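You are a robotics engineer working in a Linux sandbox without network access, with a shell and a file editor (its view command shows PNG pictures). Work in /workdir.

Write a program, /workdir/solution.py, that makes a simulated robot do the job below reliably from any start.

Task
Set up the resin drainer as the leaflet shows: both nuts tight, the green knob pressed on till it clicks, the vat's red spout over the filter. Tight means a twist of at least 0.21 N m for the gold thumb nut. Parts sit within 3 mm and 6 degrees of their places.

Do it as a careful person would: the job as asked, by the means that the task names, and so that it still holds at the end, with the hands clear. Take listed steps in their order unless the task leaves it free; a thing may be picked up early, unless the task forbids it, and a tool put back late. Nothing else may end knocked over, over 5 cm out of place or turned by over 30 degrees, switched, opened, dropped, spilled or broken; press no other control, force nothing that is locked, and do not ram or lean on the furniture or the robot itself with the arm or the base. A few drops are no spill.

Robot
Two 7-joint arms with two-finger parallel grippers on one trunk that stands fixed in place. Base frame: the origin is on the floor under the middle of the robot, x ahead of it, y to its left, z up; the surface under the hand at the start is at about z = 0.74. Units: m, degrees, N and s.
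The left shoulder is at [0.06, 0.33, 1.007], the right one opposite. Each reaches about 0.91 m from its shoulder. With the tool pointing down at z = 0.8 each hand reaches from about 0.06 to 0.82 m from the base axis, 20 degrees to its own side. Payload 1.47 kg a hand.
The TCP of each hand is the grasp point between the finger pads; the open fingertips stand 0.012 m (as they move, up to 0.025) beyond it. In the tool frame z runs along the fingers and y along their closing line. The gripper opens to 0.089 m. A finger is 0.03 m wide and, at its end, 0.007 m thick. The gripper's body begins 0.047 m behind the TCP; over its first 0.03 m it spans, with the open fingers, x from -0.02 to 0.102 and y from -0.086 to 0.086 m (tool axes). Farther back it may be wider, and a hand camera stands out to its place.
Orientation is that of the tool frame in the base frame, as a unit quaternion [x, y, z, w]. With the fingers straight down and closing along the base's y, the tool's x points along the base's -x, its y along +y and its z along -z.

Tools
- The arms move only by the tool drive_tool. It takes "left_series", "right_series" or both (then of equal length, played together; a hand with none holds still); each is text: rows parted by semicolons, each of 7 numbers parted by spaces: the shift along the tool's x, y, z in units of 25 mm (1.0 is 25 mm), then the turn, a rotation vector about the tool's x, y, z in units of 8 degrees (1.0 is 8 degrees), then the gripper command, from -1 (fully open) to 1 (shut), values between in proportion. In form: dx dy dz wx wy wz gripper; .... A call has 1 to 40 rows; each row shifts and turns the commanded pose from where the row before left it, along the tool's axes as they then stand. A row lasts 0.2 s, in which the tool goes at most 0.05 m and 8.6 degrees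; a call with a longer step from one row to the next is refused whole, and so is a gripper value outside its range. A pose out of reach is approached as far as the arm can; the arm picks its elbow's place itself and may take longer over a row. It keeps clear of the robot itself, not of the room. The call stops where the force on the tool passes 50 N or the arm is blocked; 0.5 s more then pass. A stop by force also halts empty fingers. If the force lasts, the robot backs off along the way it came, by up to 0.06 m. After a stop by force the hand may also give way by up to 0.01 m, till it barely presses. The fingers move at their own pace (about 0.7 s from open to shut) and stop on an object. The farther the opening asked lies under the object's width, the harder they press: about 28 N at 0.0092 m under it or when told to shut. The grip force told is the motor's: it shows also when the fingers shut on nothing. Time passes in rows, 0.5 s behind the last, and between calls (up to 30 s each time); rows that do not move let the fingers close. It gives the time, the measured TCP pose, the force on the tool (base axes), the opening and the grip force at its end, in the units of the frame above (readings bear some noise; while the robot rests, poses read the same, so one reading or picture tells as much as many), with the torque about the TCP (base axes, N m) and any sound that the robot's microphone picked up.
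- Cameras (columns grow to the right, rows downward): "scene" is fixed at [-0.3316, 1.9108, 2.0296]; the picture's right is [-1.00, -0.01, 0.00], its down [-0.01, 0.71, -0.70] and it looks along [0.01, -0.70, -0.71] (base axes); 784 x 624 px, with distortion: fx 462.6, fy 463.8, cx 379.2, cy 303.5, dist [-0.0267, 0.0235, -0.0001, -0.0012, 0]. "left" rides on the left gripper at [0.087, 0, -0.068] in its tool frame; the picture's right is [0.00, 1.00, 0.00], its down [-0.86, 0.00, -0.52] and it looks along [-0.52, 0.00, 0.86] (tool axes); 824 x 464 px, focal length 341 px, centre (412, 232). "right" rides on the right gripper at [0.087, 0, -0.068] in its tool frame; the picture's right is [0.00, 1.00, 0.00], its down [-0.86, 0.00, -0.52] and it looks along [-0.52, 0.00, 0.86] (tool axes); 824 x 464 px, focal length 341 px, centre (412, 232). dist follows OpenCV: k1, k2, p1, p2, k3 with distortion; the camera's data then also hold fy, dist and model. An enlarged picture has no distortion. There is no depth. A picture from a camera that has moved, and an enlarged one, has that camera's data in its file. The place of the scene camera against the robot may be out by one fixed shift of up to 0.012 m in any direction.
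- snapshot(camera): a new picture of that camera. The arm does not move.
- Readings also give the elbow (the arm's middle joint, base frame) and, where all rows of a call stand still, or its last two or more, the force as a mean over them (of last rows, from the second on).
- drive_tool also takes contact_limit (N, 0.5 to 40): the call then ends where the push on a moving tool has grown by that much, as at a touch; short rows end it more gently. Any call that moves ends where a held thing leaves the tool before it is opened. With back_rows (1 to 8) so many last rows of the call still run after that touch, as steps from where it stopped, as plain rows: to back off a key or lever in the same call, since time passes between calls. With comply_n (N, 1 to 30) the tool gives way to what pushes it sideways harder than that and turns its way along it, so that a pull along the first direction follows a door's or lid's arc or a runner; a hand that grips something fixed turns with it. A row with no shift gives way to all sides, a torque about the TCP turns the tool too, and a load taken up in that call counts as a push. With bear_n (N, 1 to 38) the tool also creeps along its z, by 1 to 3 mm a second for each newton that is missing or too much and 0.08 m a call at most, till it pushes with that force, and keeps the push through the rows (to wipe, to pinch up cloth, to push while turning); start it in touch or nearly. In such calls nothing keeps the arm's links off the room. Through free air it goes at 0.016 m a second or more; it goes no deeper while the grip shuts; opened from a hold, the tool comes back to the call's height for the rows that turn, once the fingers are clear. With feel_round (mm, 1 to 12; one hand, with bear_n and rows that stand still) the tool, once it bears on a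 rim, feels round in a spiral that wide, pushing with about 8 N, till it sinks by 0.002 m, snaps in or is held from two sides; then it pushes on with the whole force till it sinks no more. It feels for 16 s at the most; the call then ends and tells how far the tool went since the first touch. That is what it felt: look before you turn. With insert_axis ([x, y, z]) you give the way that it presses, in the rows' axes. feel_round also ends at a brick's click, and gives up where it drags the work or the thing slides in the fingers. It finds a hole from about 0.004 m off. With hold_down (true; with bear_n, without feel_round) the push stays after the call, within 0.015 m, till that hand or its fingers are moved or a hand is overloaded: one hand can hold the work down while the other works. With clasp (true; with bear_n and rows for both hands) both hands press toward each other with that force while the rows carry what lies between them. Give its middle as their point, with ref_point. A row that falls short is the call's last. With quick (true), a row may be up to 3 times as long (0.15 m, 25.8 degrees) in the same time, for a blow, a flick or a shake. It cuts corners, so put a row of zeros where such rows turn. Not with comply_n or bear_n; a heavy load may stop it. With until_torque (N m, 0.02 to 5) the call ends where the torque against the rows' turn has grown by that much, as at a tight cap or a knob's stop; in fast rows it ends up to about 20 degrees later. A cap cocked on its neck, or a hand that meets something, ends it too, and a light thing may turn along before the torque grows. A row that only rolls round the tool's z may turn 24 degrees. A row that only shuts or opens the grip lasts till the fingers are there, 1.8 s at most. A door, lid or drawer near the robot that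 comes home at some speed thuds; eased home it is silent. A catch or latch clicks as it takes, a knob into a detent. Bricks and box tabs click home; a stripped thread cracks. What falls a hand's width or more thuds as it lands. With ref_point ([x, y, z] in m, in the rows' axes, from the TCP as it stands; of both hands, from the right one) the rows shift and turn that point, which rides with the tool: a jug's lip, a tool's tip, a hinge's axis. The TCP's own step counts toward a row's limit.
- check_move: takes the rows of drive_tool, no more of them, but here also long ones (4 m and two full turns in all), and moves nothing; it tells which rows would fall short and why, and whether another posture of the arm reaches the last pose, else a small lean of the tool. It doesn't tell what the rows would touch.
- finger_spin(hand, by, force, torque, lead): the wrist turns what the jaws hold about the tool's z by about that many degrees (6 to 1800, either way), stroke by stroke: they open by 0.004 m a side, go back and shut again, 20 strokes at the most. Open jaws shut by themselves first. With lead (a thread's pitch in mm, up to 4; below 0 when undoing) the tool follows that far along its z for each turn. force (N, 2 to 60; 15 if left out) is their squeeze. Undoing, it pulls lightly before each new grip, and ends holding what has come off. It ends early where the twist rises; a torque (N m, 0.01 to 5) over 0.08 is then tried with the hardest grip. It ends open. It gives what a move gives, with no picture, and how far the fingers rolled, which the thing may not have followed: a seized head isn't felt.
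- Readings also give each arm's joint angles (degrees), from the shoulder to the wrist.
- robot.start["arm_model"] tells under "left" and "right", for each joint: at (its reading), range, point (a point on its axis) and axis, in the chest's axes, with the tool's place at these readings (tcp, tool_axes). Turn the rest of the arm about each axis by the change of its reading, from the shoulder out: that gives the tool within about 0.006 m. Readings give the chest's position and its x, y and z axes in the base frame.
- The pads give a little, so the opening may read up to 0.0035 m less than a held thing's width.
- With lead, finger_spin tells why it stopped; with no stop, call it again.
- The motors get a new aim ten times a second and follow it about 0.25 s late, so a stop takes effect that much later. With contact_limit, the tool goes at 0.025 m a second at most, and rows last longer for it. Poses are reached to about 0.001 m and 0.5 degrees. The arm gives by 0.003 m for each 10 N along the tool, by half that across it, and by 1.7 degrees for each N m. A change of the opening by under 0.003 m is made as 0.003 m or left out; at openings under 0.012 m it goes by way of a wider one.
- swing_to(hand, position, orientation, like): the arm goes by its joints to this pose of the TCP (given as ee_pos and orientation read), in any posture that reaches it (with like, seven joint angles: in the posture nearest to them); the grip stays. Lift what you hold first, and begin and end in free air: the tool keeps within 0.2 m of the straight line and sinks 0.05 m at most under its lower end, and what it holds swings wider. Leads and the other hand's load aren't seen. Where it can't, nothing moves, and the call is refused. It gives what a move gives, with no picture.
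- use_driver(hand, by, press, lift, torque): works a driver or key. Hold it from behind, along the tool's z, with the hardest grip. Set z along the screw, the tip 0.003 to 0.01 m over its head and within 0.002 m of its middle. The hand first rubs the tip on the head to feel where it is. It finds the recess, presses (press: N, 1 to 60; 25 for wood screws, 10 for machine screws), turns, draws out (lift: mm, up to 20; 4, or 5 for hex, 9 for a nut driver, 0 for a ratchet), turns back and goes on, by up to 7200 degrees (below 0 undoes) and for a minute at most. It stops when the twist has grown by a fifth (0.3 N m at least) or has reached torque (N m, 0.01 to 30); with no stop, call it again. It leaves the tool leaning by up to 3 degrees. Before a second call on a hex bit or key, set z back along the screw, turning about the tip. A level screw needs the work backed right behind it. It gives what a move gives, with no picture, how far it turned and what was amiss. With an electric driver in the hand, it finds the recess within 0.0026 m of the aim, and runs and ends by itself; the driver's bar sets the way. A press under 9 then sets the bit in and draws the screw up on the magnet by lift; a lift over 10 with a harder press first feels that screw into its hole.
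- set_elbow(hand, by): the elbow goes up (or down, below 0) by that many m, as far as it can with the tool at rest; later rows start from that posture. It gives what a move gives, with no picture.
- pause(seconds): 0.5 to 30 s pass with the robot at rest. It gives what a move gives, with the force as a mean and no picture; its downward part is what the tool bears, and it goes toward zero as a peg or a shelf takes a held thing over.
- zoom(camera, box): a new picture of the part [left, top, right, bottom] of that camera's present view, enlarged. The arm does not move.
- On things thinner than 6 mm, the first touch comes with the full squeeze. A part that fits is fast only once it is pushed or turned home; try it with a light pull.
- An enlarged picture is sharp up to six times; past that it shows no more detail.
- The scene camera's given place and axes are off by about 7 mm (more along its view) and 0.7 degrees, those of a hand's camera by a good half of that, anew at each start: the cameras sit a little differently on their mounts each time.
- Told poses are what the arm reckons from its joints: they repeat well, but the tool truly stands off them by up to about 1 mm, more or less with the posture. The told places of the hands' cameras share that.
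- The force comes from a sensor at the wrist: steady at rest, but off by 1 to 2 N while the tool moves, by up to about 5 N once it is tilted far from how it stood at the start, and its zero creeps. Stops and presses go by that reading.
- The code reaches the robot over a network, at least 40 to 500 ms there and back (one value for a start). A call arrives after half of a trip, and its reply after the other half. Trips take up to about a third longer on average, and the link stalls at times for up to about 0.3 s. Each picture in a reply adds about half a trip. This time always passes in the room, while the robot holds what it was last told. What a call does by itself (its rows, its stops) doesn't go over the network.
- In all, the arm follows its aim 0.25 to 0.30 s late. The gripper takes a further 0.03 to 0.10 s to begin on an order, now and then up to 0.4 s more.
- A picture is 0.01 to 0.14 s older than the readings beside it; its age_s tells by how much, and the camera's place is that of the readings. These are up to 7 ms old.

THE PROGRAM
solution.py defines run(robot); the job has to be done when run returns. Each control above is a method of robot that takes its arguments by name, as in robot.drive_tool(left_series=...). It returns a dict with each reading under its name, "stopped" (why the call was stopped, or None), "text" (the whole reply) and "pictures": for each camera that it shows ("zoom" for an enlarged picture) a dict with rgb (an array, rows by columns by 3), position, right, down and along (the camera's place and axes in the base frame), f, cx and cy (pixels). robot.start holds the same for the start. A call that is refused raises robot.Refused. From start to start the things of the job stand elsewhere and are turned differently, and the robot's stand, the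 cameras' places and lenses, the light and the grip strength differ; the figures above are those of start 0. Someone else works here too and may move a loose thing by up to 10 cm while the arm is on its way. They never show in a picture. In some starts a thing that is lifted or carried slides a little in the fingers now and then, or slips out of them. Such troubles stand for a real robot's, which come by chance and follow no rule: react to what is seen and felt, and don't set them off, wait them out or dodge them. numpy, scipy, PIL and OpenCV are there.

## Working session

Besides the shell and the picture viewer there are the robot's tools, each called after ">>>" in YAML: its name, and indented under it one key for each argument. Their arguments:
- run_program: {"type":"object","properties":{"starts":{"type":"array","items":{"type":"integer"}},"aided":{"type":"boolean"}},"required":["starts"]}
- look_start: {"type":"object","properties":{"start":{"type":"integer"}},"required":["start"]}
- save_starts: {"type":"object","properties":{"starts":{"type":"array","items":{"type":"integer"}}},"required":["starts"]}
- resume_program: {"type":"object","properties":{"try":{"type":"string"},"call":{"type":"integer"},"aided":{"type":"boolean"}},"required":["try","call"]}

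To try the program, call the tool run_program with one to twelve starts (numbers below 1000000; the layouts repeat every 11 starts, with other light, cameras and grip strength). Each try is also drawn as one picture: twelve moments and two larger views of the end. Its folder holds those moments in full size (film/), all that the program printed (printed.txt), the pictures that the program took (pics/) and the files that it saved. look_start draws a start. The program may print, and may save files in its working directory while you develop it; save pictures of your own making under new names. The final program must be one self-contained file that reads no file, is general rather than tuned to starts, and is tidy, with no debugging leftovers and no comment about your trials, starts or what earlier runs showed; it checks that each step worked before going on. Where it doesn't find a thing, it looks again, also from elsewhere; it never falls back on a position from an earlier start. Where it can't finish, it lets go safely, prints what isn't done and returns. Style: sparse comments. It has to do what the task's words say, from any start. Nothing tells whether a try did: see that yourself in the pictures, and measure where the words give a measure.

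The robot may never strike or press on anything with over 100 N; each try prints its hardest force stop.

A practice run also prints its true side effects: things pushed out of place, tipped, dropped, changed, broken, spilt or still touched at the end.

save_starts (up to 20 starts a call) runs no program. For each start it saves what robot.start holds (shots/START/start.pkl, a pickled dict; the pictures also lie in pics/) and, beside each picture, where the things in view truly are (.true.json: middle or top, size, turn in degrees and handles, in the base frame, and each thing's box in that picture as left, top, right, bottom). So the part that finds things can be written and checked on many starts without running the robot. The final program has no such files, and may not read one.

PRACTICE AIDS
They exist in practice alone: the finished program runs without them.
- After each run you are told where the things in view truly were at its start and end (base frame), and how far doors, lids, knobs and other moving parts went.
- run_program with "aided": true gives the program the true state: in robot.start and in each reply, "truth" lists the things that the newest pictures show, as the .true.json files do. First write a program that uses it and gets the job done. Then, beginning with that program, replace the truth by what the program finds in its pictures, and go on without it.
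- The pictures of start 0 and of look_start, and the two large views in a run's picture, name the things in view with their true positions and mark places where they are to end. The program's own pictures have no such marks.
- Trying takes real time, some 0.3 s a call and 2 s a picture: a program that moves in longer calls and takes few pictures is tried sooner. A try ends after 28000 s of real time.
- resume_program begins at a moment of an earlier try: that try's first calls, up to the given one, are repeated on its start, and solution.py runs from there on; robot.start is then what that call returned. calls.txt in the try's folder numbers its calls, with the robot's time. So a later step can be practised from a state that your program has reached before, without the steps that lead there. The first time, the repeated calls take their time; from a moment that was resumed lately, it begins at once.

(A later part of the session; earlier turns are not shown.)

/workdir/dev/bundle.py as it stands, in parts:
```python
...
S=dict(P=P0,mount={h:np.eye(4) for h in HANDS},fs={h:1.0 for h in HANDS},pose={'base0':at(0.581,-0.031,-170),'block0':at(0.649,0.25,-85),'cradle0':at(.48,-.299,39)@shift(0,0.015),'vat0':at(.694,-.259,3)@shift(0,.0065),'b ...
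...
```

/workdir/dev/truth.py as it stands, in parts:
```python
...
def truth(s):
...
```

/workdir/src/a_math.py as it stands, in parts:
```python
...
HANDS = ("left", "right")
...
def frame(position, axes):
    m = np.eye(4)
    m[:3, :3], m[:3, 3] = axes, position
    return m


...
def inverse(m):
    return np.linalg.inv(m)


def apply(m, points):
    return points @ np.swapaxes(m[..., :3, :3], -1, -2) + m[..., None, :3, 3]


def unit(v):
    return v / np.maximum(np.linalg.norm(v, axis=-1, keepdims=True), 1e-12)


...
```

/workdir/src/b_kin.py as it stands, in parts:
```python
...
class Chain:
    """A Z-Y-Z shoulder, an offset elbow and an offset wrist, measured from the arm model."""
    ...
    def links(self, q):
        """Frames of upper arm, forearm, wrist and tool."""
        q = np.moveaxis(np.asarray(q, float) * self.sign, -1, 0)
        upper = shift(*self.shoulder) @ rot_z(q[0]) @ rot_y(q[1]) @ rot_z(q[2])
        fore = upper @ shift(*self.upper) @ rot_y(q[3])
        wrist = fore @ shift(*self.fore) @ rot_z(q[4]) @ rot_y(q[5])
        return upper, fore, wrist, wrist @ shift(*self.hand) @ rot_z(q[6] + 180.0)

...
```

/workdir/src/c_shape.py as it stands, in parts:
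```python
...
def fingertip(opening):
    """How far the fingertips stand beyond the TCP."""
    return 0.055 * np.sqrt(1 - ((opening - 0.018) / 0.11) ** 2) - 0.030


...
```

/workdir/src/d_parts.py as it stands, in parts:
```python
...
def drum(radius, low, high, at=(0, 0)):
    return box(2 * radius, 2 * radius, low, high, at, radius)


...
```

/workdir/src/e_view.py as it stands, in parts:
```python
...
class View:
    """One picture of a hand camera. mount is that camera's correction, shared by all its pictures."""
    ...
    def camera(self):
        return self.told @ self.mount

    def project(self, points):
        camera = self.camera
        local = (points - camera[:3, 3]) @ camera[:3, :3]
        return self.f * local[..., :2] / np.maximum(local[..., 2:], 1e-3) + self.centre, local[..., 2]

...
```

```bash
cd /workdir && cat dev/lib0.py dev/mont.py dev/truth.py dev/rect.py; ls runs/004_start0 | head -80; ls start0/pics shots/0/pics; cat shots/0/pics/000_left.true.json | head -80
```

```text
import numpy as np, pickle, time
from scipy.spatial.transform import Rotation as Rot
from PIL import Image
def down(yaw=0.0, pitch=0.0):
    return Rot.from_euler('z',yaw,degrees=True).as_matrix()@Rot.from_euler('y',-pitch,degrees=True).as_matrix()@np.diag([-1.,1,-1])
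class B:
    def __init__(s,robot):
        s.r=robot; s.last=dict(robot.start); s.g={'left':-1,'right':-1}
    def call(s,n,**k):
        o=getattr(s.r,n)(**k); s.last.update(o); return o
    def pose(s,h):
        return np.array(s.last[h+'_ee_pos']),Rot.from_quat(s.last[h+'_orientation']).as_matrix()
    def rows(s,h,p,R,step=0.04,astep=8,g=None):
        p0,R0=s.pose(h); p=np.array(p,float)
        if g is None: g=s.g[h]
        s.g[h]=g
        rv=Rot.from_matrix(R0.T@R).as_rotvec()
        n=int(max(1,np.ceil(np.linalg.norm(p-p0)/step),np.ceil(np.degrees(np.linalg.norm(rv))/astep)))
        out=[]
        for i in range(n):
            Ri=R0@Rot.from_rotvec(rv*i/n).as_matrix()
            d=Ri.T@(p-p0)/n/0.025
            out.append(' '.join('%.4f'%v for v in [*d,*(np.degrees(rv)/n/8),g]))
        return out
    def go(s,h,p,R,step=0.04,g=None,**k):
        return s.call('drive_tool',**{h+'_series':';'.join(s.rows(h,p,R,step,g=g))},**k)
def save(name,pic):
    Image.fromarray(pic['rgb']).save(name+'.png')
    pickle.dump(pic,open(name+'.pkl','wb'))
import sys
from PIL import Image, ImageDraw
def mont(files,out,cols=3,w=550,crop=None):
    ims=[]
    for f in files:
        im=Image.open(f).convert('RGB')
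        if crop: im=im.crop(crop)
        im=im.resize((w,int(im.size[1]*w/im.size[0])),Image.LANCZOS)
        ImageDraw.Draw(im).text((3,3),f.split('/')[-1][:-4],fill=(255,255,0)); ims.append(im)
    h=max(i.size[1] for i in ims)
    m=Image.new('RGB',(w*cols,h*((len(ims)+cols-1)//cols)))
    for i,im in enumerate(ims): m.paste(im,(w*(i%cols),h*(i//cols)))
    m.save(out)
if __name__=='__main__':
    crop=None; a=sys.argv[1:]
    if a[0]=='sq': crop=(180,0,644,464); a=a[1:]
    mont(a[2:],'/tmp/m.png',int(a[0]),int(a[1]),crop)
import json,pickle
NAMES={'drainer base':'base','square post':'post','small brown bottle':'bottle','blue funnel':'funnel','pink filter':'filter','yellow cradle':'cradle','small black vat':'vat','orange scraper':'scraper','red bottle top':'cap','wooden spindle':'spindle','short paper roll':'roll','gold thumb nut':'nut','green knob':'knob','wooden parts block':'block','leaflet':'leaflet'}
def tpose(t):
    k=NAMES[t['name']]; c=t['centre']
    if k=='funnel' and t['tilt']>30: return shift(c[0],c[1],0.74)@rot_z(FUNYAW.get(t['yaw'],0))@PARTS[k].rests[1]
    T=shift(c[0],c[1],t['foot_top_z'][0])@rot_z(t['yaw'])
    if k=='cradle': T=T@mm(0,14.6)
    if k=='vat': T=T@mm(0,6.5)
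    return T
FUNYAW={162.0:65,34.0:25}
def truth(s):
    out={}
    for ss in (s%11,s%11+11):
        for c in ['scene','left','right']:
            try: L=json.load(open(f'/workdir/shots/{ss}/pics/000_{c}.true.json'))['things']
            except FileNotFoundError: continue
            for t in L: out[(t['name'],tuple(t['centre']))]=t
    res={}
    for t in out.values():
        k=NAMES[t['name']]
        if k in('post','nut'): k+='2' if k+'1' in res else '1'
        res[k]=tpose(t)
    return res
def kind(n): return n.rstrip('12')
import sys,pickle; sys.path.insert(0,'/workdir/dev')
exec(open('/workdir/src/a_math.py').read()); exec(open('/workdir/src/b_kin.py').read())
def proj(pic,P):
    d=P-pic['position']; z=d@pic['along']
    return pic['cx']+pic['f']*(d@pic['right'])/z, pic['cy']+pic['f']*(d@pic['down'])/z
def rect(pic,T,ax,r0,r1,res,off=0,grid=0.01,lab=2):
    a=np.arange(r0[0],r0[1],res); b=np.arange(r1[0],r1[1],res); A,Bb=np.meshgrid(a,b)
    P=np.full(A.shape+(3,),float(off)); P[...,ax[0]]=A; P[...,ax[1]]=Bb
    u,v=proj(pic,apply(T,P.reshape(-1,3)))
    im=cv2.remap(pic['rgb'],u.reshape(A.shape).astype('f4')-.5,v.reshape(A.shape).astype('f4')-.5,cv2.INTER_CUBIC)
    ov=im.copy()
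    for k in range(int(np.ceil(r0[0]/grid)),int(r0[1]/grid)+1):
        x=int(round((k*grid-r0[0])/res)); cv2.line(ov,(x,0),(x,im.shape[0]),(0,255,255),1)
        if k%lab==0: cv2.putText(im,str(round(k*grid*1000)),(x-8,10),0,0.35,(255,255,255),1)
    for k in range(int(np.ceil(r1[0]/grid)),int(r1[1]/grid)+1):
        y=int(round((k*grid-r1[0])/res)); cv2.line(ov,(0,y),(im.shape[1],y),(0,255,255),1)
        if k%lab==0: cv2.putText(im,str(round(k*grid*1000)),(0,y+4),0,0.35,(255,255,255),1)
    return cv2.addWeighted(im,0.78,ov,0.22,0)
def savei(n,im): cv2.imwrite(n,im[...,::-1])
T.pkl
calls.txt
film
film.png
l0_all.pkl
l0_all.png
l0_base0.pkl
l0_base0.png
l0_block0.pkl
l0_block0.png
l0_bottle0.pkl
l0_bottle0.png
l0_filter0.pkl
l0_filter0.png
l0_funnel0.pkl
l0_funnel0.png
l0_post0.pkl
l0_post0.png
l0_post1.pkl
l0_post1.png
l0_roll0.pkl
l0_roll0.png
l0_scraper0.pkl
l0_scraper0.png
l0_spindle0.pkl
l0_spindle0.png
l1_all.pkl
l1_all.png
l1_base0.pkl
l1_base0.png
l1_block0.pkl
l1_block0.png
l1_bottle0.pkl
l1_bottle0.png
l1_funnel0.pkl
l1_funnel0.png
l1_post0.pkl
l1_post0.png
l1_post1.pkl
l1_post1.png
l1_scraper0.pkl
l1_scraper0.png
l1_top0.pkl
l1_top0.png
l2_all.pkl
l2_all.png
l2_base0.pkl
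l2_base0.png
l2_block0.pkl
l2_block0.png
l2_bottle0.pkl
l2_bottle0.png
l2_funnel0.pkl
l2_funnel0.png
l2_post0.pkl
l2_post0.png
l2_post1.pkl
l2_post1.png
l2_scraper0.pkl
l2_scraper0.png
l2_spindle0.pkl
l2_spindle0.png
l2_top0.pkl
l2_top0.png
l3_all.pkl
l3_all.png
l3_base0.pkl
l3_base0.png
l3_block0.pkl
l3_block0.png
l3_bottle0.pkl
l3_bottle0.png
l3_filter0.pkl
l3_filter0.png
l3_funnel0.pkl
l3_funnel0.png
l3_post0.pkl
l3_post0.png
l3_post1.pkl
l3_post1.png
shots/0/pics:
000_left.json
000_left.png
000_left.true.json
000_right.json
000_right.png
000_right.true.json
000_scene.json
000_scene.png
000_scene.true.json

start0/pics:
000_left.json
000_left.png
000_right.json
000_right.png
000_scene.json
000_scene.png
{"time_s": 0.0, "things": [{"name": "drainer base", "centre": [0.581, -0.031, 0.761], "size": [0.28, 0.16, 0.042], "yaw": -170.0, "tilt": 0, "foot_top_z": [0.74, 0.782], "box": [92, 146, 322, 354]}, {"name": "square post", "centre": [0.686, 0.344, 0.837], "size": [0.02, 0.02, 0.183], "yaw": -85.0, "tilt": 0, "foot_top_z": [0.746, 0.929], "box": [509, 336, 556, 464]}, {"name": "square post", "centre": [0.692, 0.279, 0.837], "size": [0.02, 0.02, 0.183], "yaw": -85.0, "tilt": 0, "foot_top_z": [0.746, 0.929], "box": [461, 339, 498, 464]}, {"name": "small brown bottle", "centre": [0.667, 0.438, 0.79], "size": [0.054, 0.054, 0.1], "yaw": 94.0, "tilt": 0, "foot_top_z": [0.74, 0.84], "box": [564, 300, 631, 384]}, {"name": "blue funnel", "centre": [0.833, 0.351, 0.767], "size": [0.06, 0.06, 0.055], "yaw": -92.0, "tilt": 0, "foot_top_z": [0.74, 0.795], "box": [491, 385, 531, 432]}, {"name": "pink filter", "centre": [0.45, 0.399, 0.759], "size": [0.06, 0.06, 0.038], "yaw": -104.0, "tilt": 0, "foot_top_z": [0.74, 0.778], "box": [578, 145, 647, 206]}, {"name": "yellow cradle", "centre":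 [0.48, -0.299, 0.769], "size": [0.214, 0.119, 0.059], "yaw": 39.0, "tilt": 0, "foot_top_z": [0.74, 0.799], "box": [0, 172, 74, 256]}, {"name": "small black vat", "centre": [0.694, -0.259, 0.754], "size": [0.092, 0.153, 0.028], "yaw": 3.0, "tilt": 0, "foot_top_z": [0.74, 0.768], "box": [7, 302, 156, 366]}, {"name": "orange scraper", "centre": [0.628, 0.15, 0.808], "size": [0.013, 0.05, 0.124], "yaw": -85.0, "tilt": 2, "foot_top_z": [0.746, 0.87], "box": [356, 295, 374, 383]}, {"name": "red bottle top", "centre": [0.914, 0.29, 0.749], "size": [0.033, 0.033, 0.019], "yaw": 10.0, "tilt": 0, "foot_top_z": [0.74, 0.759], "box": [452, 411, 473, 433]}, {"name": "wooden spindle", "centre": [0.493, 0.109, 0.812], "size": [0.032, 0.032, 0.143], "yaw": 172.0, "tilt": 0, "foot_top_z": [0.74, 0.883], "box": [278, 188, 345, 285]}, {"name": "short paper roll", "centre": [0.468, 0.274, 0.795], "size": [0.058, 0.058, 0.11], "yaw": -84.0, "tilt": 0, "foot_top_z": [0.74, 0.85], "box": [452, 154, 537, 260]}, {"name": "gold thumb nut", "centre": [0.704, -0.437, 0.747], "size": [0.028, 0.028, 0.015], "yaw": 164.0, "tilt": 0, "foot_top_z": [0.74, 0.755]}, {"name": "gold thumb nut", "centre": [0.614, -0.451, 0.747], "size": [0.028, 0.028, 0.015], "yaw": -177.0, "tilt": 0, "foot_top_z": [0.74, 0.755]}, {"name": "green knob", "centre": [0.803, -0.052, 0.749], "size": [0.042, 0.042, 0.019], "yaw": 52.0, "tilt": 0, "foot_top_z": [0.74, 0.759]}, {"name": "wooden parts block", "centre": [0.649, 0.25, 0.757], "size": [0.25, 0.15, 0.034], "yaw": -85.0, "tilt": 0, "foot_top_z": [0.74, 0.774], "box": [342, 253, 556, 366]}]}
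```

View /workdir/start0/pics/000_left.png

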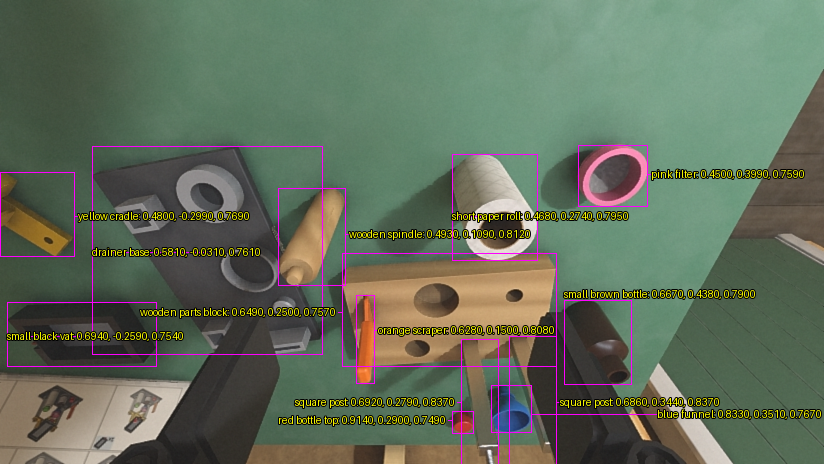

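View /workdir/start0/pics/000_right.png

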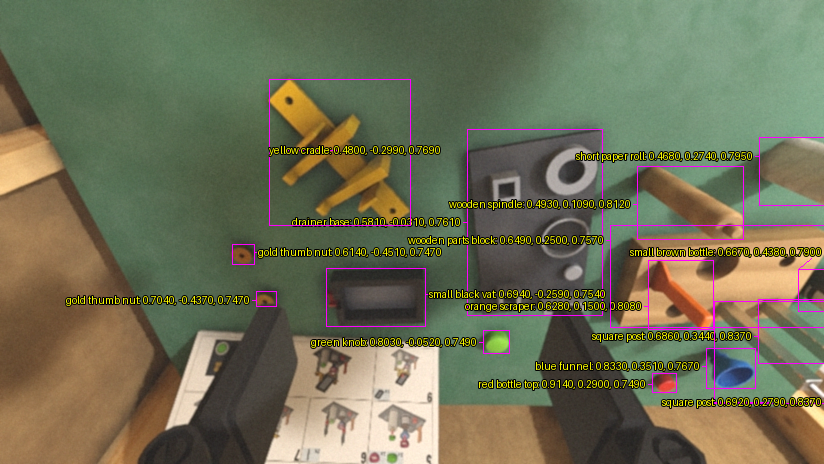

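```bash
cd /workdir && ls runs/005_start0/ && python3 - <<'E'
import pickle
p=pickle.load(open('runs/005_start0/own4.pkl','rb'))
print({k:(v if k!='rgb' else v.shape) for k,v in p.items()})
s=pickle.load(open('shots/0/start.pkl','rb'))
print(s.keys()); print({k:v for k,v in s['pictures']['left'].items() if k!='rgb'})
print(pickle.load(open('dev/S.pkl','rb')).keys())
E
tail -40 solution.py; tail -30 dev/bundle.py
```

```text
arm1.pkl
arm1.png
arm2.pkl
arm2.png
calls.txt
film
film.png
g_wide.pkl
g_wide.png
g_wide2.pkl
g_wide2.png
gx-10.pkl
gx-10.png
gx-3.pkl
gx-3.png
gx10.pkl
gx10.png
gx4.pkl
gx4.png
gy.pkl
gy.png
log.txt
own-10.pkl
own-10.png
own-3.pkl
own-3.png
own10.pkl
own10.png
own4.pkl
own4.png
pics
printed.txt
solution.py
{'position': array([0.4506, 0.0635, 1.1185]), 'right': array([-1.0e+00,  2.6e-03,  5.0e-04]), 'down': array([0.0024, 0.854 , 0.5203]), 'along': array([ 0.001 ,  0.5203, -0.854 ]), 'f': 341.0, 'cx': 412.0, 'cy': 232.0, 'age_s': 0.045, 'rgb': (464, 824, 3), 'poses': {'left': (array([0.4503, 0.15  , 1.0503]), array([[-3.00089126e-06, -9.99999000e-01, -1.41442008e-03],
       [-9.99990997e-01, -3.00089126e-06,  4.24326025e-03],
       [-4.24326025e-03,  1.41442008e-03, -9.99989997e-01]])), 'right': (array([ 0.4497, -0.2199,  1.1997]), array([[ 0.00376965, -0.99999099, -0.00195241],
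       [-0.5769694 , -0.00376965,  0.81675706],
       [-0.81675706, -0.00195241, -0.57697841]]))}, 'q': {'left': [45.6, -10.1, -19.0, 113.5, -3.5, 76.3, -62.3], 'right': [37.6, -21.0, -40.9, 110.3, 41.2, 88.0, 86.3]}, 'open': 0.0268}
dict_keys(['stopped', 'text', 'clock', 'left_ee_pos', 'left_orientation', 'left_ft_force', 'left_moment', 'left_opening', 'left_grasp_force', 'left_joint angles', 'left_elbow', 'right_ee_pos', 'right_orientation', 'right_ft_force', 'right_moment', 'right_opening', 'right_grasp_force', 'right_joint angles', 'right_elbow', 'chest position', 'chest axes', 'pictures', 'arm_model'])
{'position': array([0.332 , 0.1987, 1.0888]), 'right': array([7.0e-04, 1.0e+00, 2.1e-03]), 'down': array([ 0.8555, -0.0017,  0.5177]), 'along': array([ 0.5177,  0.0013, -0.8555]), 'f': 341.0, 'cx': 412.0, 'cy': 232.0, 'age_s': 0.048}
dict_keys(['P', 'mount', 'fs', 'pose', 'vw'])
            axes = np.stack([m[:, :3, i] for m, i in (
                (second, 2), (second, 1), (upper, 2), (fore, 1), (fore, 2), (wrist, 1), (wrist, 2))], 1)
            points = np.stack([m[:, :3, 3] for m in (upper, upper, upper, fore, wrist, wrist, tool)], 1)
            jt = np.concatenate([np.cross(axes, tool[:, None, :3, 3] - points), axes], 2)
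            step = jt @ np.linalg.solve(np.swapaxes(jt, 1, 2) @ jt + 2e-5 * np.eye(6), error[..., None])
            q += np.degrees(np.clip(step[..., 0], -0.3, 0.3)) * self.sign


def run(robot):
    b=B(robot); st=robot.start; F=open('log.txt','w'); np.set_printoptions(precision=1,suppress=True,linewidth=170)
    C={h:Chain(st['arm_model'][h],frame(st['chest position'],np.array(st['chest axes']).T)) for h in HANDS}
    def swing(h,P):
        i,q=C[h].solve(P[None],margin=15); q0=np.array(b.last[h+'_joint angles'])
        el=C[h].links(q)[1][:,2,3]
        k=np.argmin(np.abs(q-q0).max(1)+0.3*np.abs(q-q0).sum(1)-300*el); t=b.last['clock']; t0=time.time()
        try:
            o=b.call('swing_to',hand=h,position=P[:3,3].tolist(),orientation=Rotation.from_matrix(P[:3,:3]).as_quat().tolist(),like=q[k].tolist())
        except robot.Refused as e:
            print('REF',e,file=F); return
        print(h,q[k]-q0,np.array(o[h+'_joint angles'])-q[k],(np.array(o[h+'_ee_pos'])-P[:3,3])*1000,o['stopped'],round(o['clock']-t,1),round(time.time()-t0,1),o['text'][:60].split('\n')[0],file=F)
    def shot(h,tag,box=None):
        pic=(robot.zoom(camera=h,box=box)['pictures']['zoom'] if box else robot.snapshot(camera=h)['pictures'][h])
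        pic['poses']={k:b.pose(k) for k in HANDS}; pic['q']={k:b.last[k+'_joint angles'] for k in HANDS}; pic['open']=b.last['left_opening']; save(tag,pic)
    swing('left',shift(0.45,0.15,1.05)@hand_down(90))
    swing('right',shift(0.45,-0.22,1.2)@hand_down(90,55))
    shot('right','g_wide')
    for g in [-1,-0.3,0.4,1]:
        o=b.call('drive_tool',left_series='0 0 0 0 0 0 %f'%g); print(g,o['left_opening'],o['left_grasp_force'],file=F)
        shot('right','gx%d'%(g*10),[262,150,562,320]); shot('left','own%d'%(g*10))
    o=b.call('drive_tool',left_series='0 0 0 0 0 0 -1')
    swing('left',shift(0.45,0.15,1.05)@hand_down(0))
    shot('right','g_wide2'); shot('right','gy',[262,150,562,320])
    swing('right',shift(0.3,-0.35,1.2)@hand_down(70,55))
    shot('right','arm1')
    swing('left',shift(0.85,0.2,1.0)@hand_down(-10,50))
    shot('right','arm2')
    swing('right',shift(0.6,-0.35,1.3)@hand_down(110,35))
    shot('right','arm3')
    o=robot.zoom(camera='scene',box=[130,0,400,215]); save('scene',o['pictures']['zoom'])
    F.close()
            J.append(np.array(Js).T); cols.append(slot(k,[SS]*len(Js)))
        sig=np.maximum(0.7,o.scale*0.00015); c=np.maximum(1.5,o.scale*reach*0.4)
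        w=w/(1+(d/c)**2)**2/sig**2*0.05
        rows.append((np.concatenate(cols),np.hstack(J),d,w)); stats.setdefault(v.t,[]).append(np.median(np.abs(d/o.scale))*1000)
    prior=np.array(prior); H=np.diag(1/prior**2); g=np.zeros(len(prior))
    for key in S['vw']:
        if key in idx: g[idx[key]]-=S['vw'][key]/3e-4**2
    for key in pose:
        if key in idx and key in TRUE: g[idx[key][:2]]+=(np.array(TRUE[key])-pose[key][:2,3])/ANCH**2
    for c,J,d,w in rows: H[np.ix_(c,c)]+=J.T@(J*w[:,None]); g[c]+=J.T@(w*d)
    x=np.linalg.solve(H,g)
    for key,i in idx.items():
        if key in pose: p=pose[key][:3,3].copy(); pose[key]=shift(*p)@twist(x[i])@shift(*-p)@pose[key]
        elif key in HANDS: mount[key][:]=mount[key]@twist(x[i])
        elif key[1:] in HANDS: S['fs'][key[1:]]+=x[i][0]
        elif key in PP:
            for a,dx in zip(D[key],x[i]): PP[key][a]+=dx
        else: S['vw'][key]=S['vw'].get(key,0)+x[i]
    return {k:round(float(np.mean(v)),2) for k,v in stats.items()}
TRUE={'base0':(.581,-.031),'block0':(.649,.25),'bottle0':(.667,.438),'funnel0':(.833,.351),'filter0':(.45,.399),'spindle0':(.493,.109),'roll0':(.468,.274),'cap0':(.914,.29),'knob0':(.803,-.052),'nut0':(.704,-.437),'nut1':(.614,-.451)}
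FS=1e-6; ANCH=1e-2; SS=2.0
def report(names):
    for h in HANDS: print(h,mount[h][:3,3]*1000,np.degrees(Rotation.from_matrix(mount[h][:3,:3]).as_rotvec()),S['fs'][h])
    for n in names: print(n,pose[n][:3,3]*1000,round(heading(pose[n]),2),round(lean(pose[n]),2),' '.join(f'{a}={b:.1f}' for a,b in PP[n[:-1]].items()))
def store(): pickle.dump(S,open('/workdir/dev/S.pkl','wb'))
def draw(vn):
    sync(); M={k:build(k,PP[k]) for k in PP}; v=[v for v in V if v.name==vn][0]; im=v.rgb.copy()
    o=Outline(v,M[v.t[:-1]],pose[v.t],[(M[n[:-1]],pose[n]) for n in pose if n!=v.t],900)
    for u in v.project(apply(pose[v.t],o.local))[0]: im[int(round(u[1])),int(round(u[0]))]=(0,255,255) if v.t[:-1] not in ('funnel',) else (255,255,0)
    return im
```

View /workdir/start0/pics/000_scene.png

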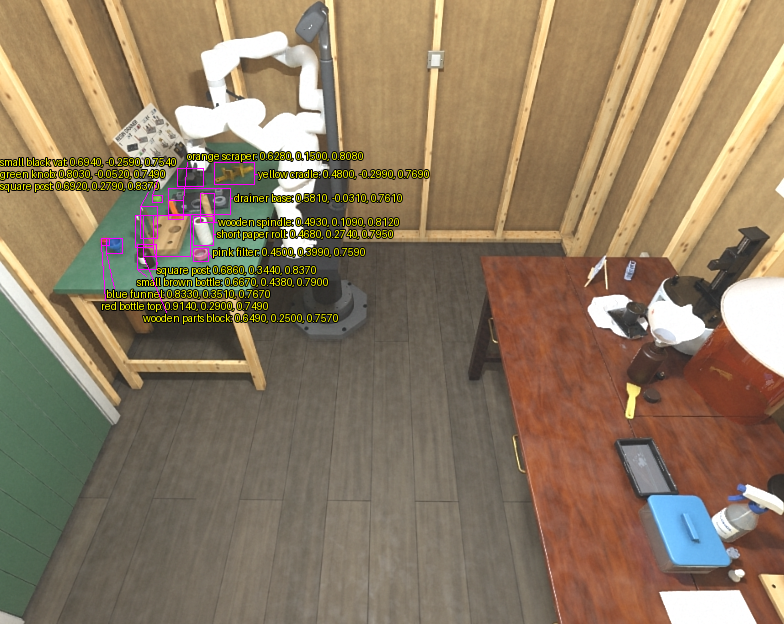

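```bash
cd /workdir && cat > src/f_clear.py <<'E'
# ---------------------------------------------------------------- clearance

BENCH = 0.74
WIDEST = 0.0888


def gripper_balls(opening):
    """Balls (x, y, z, radius) round the gripper in the tool frame, with the margin each needs."""
    w, tip = opening * 500, fingertip(opening) * 1000
    knee = np.array([np.interp(w, (0, 13.5, 29, 44.5), v) for v in ((41, 54, 66, 76), (-48, -52, -62, -73))])
    balls = [(x, y, z, 29) for x in (-4, 12) for y in (-28, 0, 28) for z in (-72,)]
    balls += [(0, y, z, 44) for y in (-16, 16) for z in (-100, -130)]
    balls += [(-42, 0, -103, 27), (50, 0, -112, 22), (70, 0, -100, 20), (90, 0, -86, 29)]
    for s in (1, -1):
        balls += [(x, s * (w + 3.5), tip - 3.5, 5) for x in (-11.5, -4, 4, 11.5)]
        balls += [(x, s * (w + 6.5), tip - z, 8.5) for x in (-9, 0, 9) for z in (15, 26, 37)]
        for t in (0, 1 / 3, 2 / 3, 1):
            y, z = (1 - t) * np.array([w + 8, tip - 50]) + t * knee
            balls.append((0, s * y, z, 15))
        balls.append((0, s * (knee[0] + 35) / 2, knee[1] / 2 - 45, 18))
    return np.array(balls) / 1000


ARM_BALLS = [np.array(balls) / 1000 for balls in (
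    [(0, 0, 110, 80), (10, 0, 200, 75), (52, 0, 293, 95)],
    [(-55, 0, 50, 80), (-77, 0, 130, 65), (-77, 0, 200, 65), (-77, 0, 270, 75), (-77, 0, 342, 80)],
    [(-45, 0, 0, 65), (-76, 0, -25, 55), (-76, 0, 30, 55), (-76, 0, 80, 50)])]


def carried(poses, balls):
    """The balls, put at each of the poses."""
    centres = apply(poses, balls[:, :3])
    return np.concatenate([centres, np.broadcast_to(balls[:, 3:], centres.shape[:-1] + (1,))], -1)


def arm_balls(links):
    return np.concatenate([carried(link, balls) for link, balls in zip(links, ARM_BALLS)], -2)


def ball_gaps(a, b):
    """Least gap between two sets of balls, for each leading index."""
    d = np.linalg.norm(a[..., :, None, :3] - b[..., None, :, :3], axis=-1)
    return (d - a[..., :, None, 3] - b[..., None, :, 3]).min((-1, -2))


class Obstacle:
    FAR = 0.04

    def __init__(self, solids, pose=np.eye(4)):
        self.solids = [(inverse(pose @ at), size) for at, size in solids]
        signs = np.array(np.meshgrid(*[(-1, 1)] * 3)).reshape(3, -1).T
        corners = np.concatenate([apply(pose @ at, signs * size[:3]) for at, size in solids])
        self.low, self.high = corners.min(0) - self.FAR, corners.max(0) + self.FAR

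    def gaps(self, balls):
        """Least gap to each set of balls (sets by balls by 4), up to FAR."""
        near = np.ones(balls.shape[:2], bool)
        for k in range(3):
            near &= (balls[..., k] + balls[..., 3] > self.low[k]) & (balls[..., k] - balls[..., 3] < self.high[k])
        out = np.full(near.shape, self.FAR)
        near_balls = balls[near]
        least = np.full(len(near_balls), self.FAR)
        for into, size in self.solids if len(near_balls) else ():
            x, y, z = (np.abs(apply(into, near_balls[:, :3])) - size[:3] + [size[3], size[3], 0]).T
            side = np.hypot(np.maximum(x, 0), np.maximum(y, 0)) + np.minimum(np.maximum(x, y), 0) - size[3]
            d = np.hypot(np.maximum(side, 0), np.maximum(z, 0)) + np.minimum(np.maximum(side, z), 0)
            least = np.minimum(least, d - near_balls[:, 3])
        out[near] = least
        return out.min(1)


def trunk(chains):
    """The robot's own stand."""
    solids = [drum(90, 0, 1420, (-50, 0)), box(300, 200, 1350, 1650, (0, 0)), box(260, 860, 560, 760, (30, 0))]
    return Obstacle(solids + [drum(80, 700, 1080, chain.shoulder[:2] * 1000) for chain in chains])
E
cat > dev/load.py <<'E'
import glob,sys,pickle,time
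for _f in sorted(glob.glob('/workdir/src/[a-y]_*.py')): exec(compile(open(_f).read(),_f,'exec'))
np.set_printoptions(precision=3,suppress=True,linewidth=170)
def savei(n,im): cv2.imwrite(n,np.ascontiguousarray(im[...,::-1]))
def start(s): return pickle.load(open(f'/workdir/shots/{s}/start.pkl','rb'))
exec(open('/workdir/dev/truth.py').read())
E
cat > /tmp/a.py <<'E'
exec(open('/workdir/dev/load.py').read())
st=start(0); C={h:Chain(st['arm_model'][h],frame(st['chest position'],np.array(st['chest axes']).T)) for h in HANDS}
S=pickle.load(open('dev/S.pkl','rb')); print(S['mount'])
ims=[]
for n in ['gx-10','gx4','gy','arm1','arm2','g_wide2']:
    p=pickle.load(open(f'runs/005_start0/{n}.pkl','rb'))
    v=View(p,'right',S['mount']['right'],frame(*p['poses']['right']),0.088)
    L=C['left'].links(p['q']['left']); T=frame(*p['poses']['left'])
    B=np.concatenate([carried(T,gripper_balls(p['open'])),arm_balls(L)])
    im=np.clip(p['rgb']*1.5,0,255).astype('u1'); m=np.zeros(im.shape[:2],'u1')
    uv,z=v.project(B[:,:3])
    for u,d,b in zip(uv,z,B):
        if d>0.05:
            a=np.arange(24)*np.pi/12; ray=unit(b[:3]-v.camera[:3,3]); e1=unit(np.cross(ray,Z)); e2=np.cross(ray,e1)
            cv2.fillPoly(m,[v.project(b[:3]+b[3]*(np.outer(np.cos(a),e1)+np.outer(np.sin(a),e2)))[0].astype(int)],1)
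    cv2.drawContours(im,cv2.findContours(m,cv2.RETR_LIST,1)[0],-1,(255,0,0),1); ims.append(im)
savei('/tmp/m.png',np.vstack([np.hstack(ims[i:i+2]) for i in (0,2,4)]))
E
python3 /tmp/a.py
```

```text
{'left': array([[ 1.   ,  0.003,  0.001,  0.002],
       [-0.003,  1.   , -0.007, -0.005],
       [-0.001,  0.007,  1.   , -0.004],
       [ 0.   ,  0.   ,  0.   ,  1.   ]]), 'right': array([[ 1.   ,  0.007,  0.006, -0.003],
       [-0.007,  1.   ,  0.005, -0.005],
       [-0.006, -0.005,  1.   , -0.006],
       [ 0.   ,  0.   ,  0.   ,  1.   ]])}
```

View /tmp/m.png

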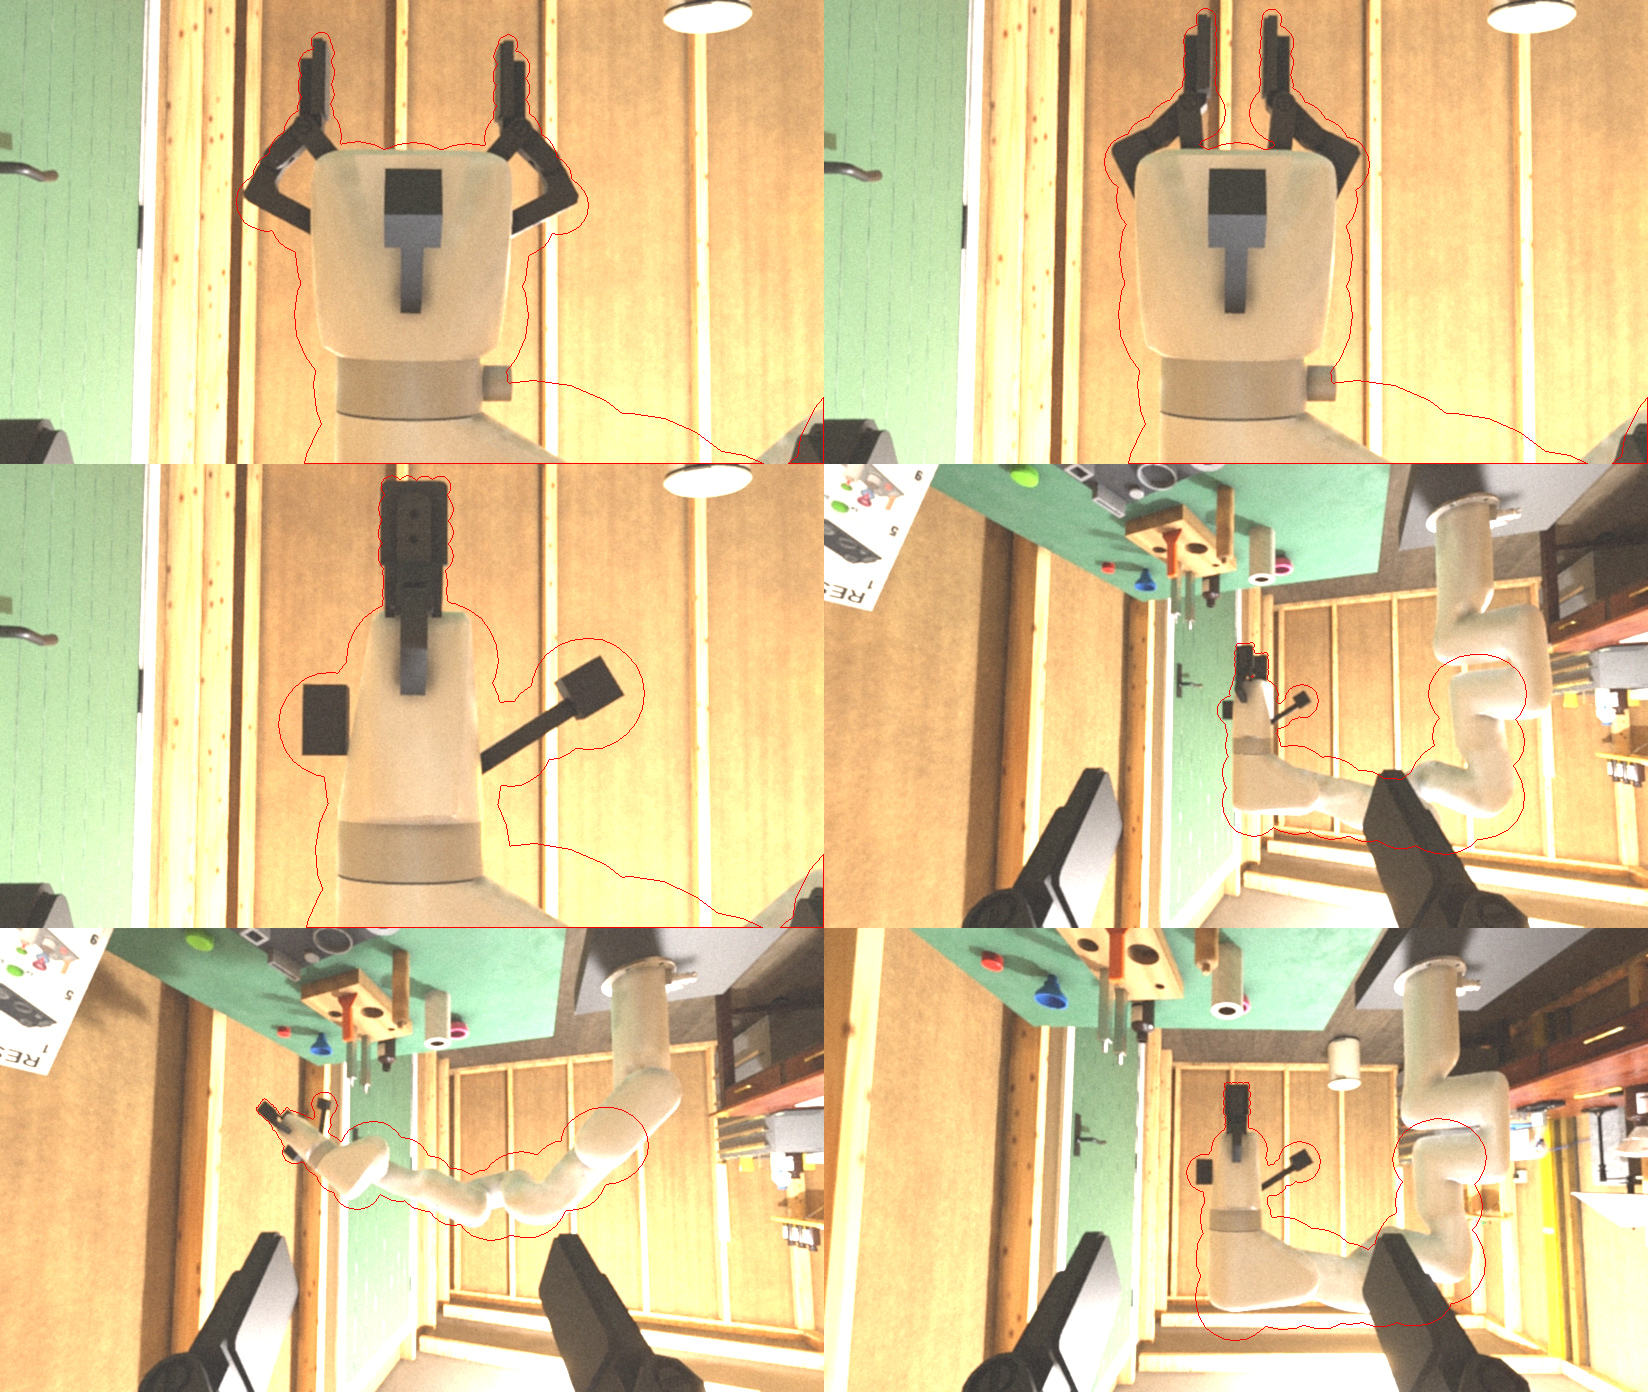

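```bash
cd /workdir && grep -l leaflet shots/*/pics/*.true.json | head -3; python3 - <<'E'
import json,glob
seen=set()
for f in sorted(glob.glob('/workdir/shots/*/pics/*.true.json')):
    for t in json.load(open(f))['things']:
        if 'leaf' in t['name']: print(f[15:],t)
E
python3 dev/mont.py 3 550 $(for s in 1 2 3 4 5 6 7 8 9 10 12 13; do echo shots/$s/pics/000_right.png; done)
```

```text
shots/16/pics/000_left.true.json
shots/16/pics/000_right.true.json
shots/16/pics/000_scene.true.json
16/pics/000_left.true.json {'name': 'leaflet', 'centre': [0.901, -0.328, 0.873], 'size': [0.42, 0.193, 0.265], 'yaw': -89.0, 'tilt': 0, 'foot_top_z': [0.74, 1.005], 'box': [0, 363, 76, 444]}
16/pics/000_right.true.json {'name': 'leaflet', 'centre': [0.901, -0.328, 0.873], 'size': [0.42, 0.193, 0.265], 'yaw': -89.0, 'tilt': 0, 'foot_top_z': [0.74, 1.005], 'box': [112, 308, 523, 464]}
16/pics/000_scene.true.json {'name': 'leaflet', 'centre': [0.901, -0.328, 0.873], 'size': [0.42, 0.193, 0.265], 'yaw': -89.0, 'tilt': 0, 'foot_top_z': [0.74, 1.005], 'box': [145, 137, 231, 212]}
```

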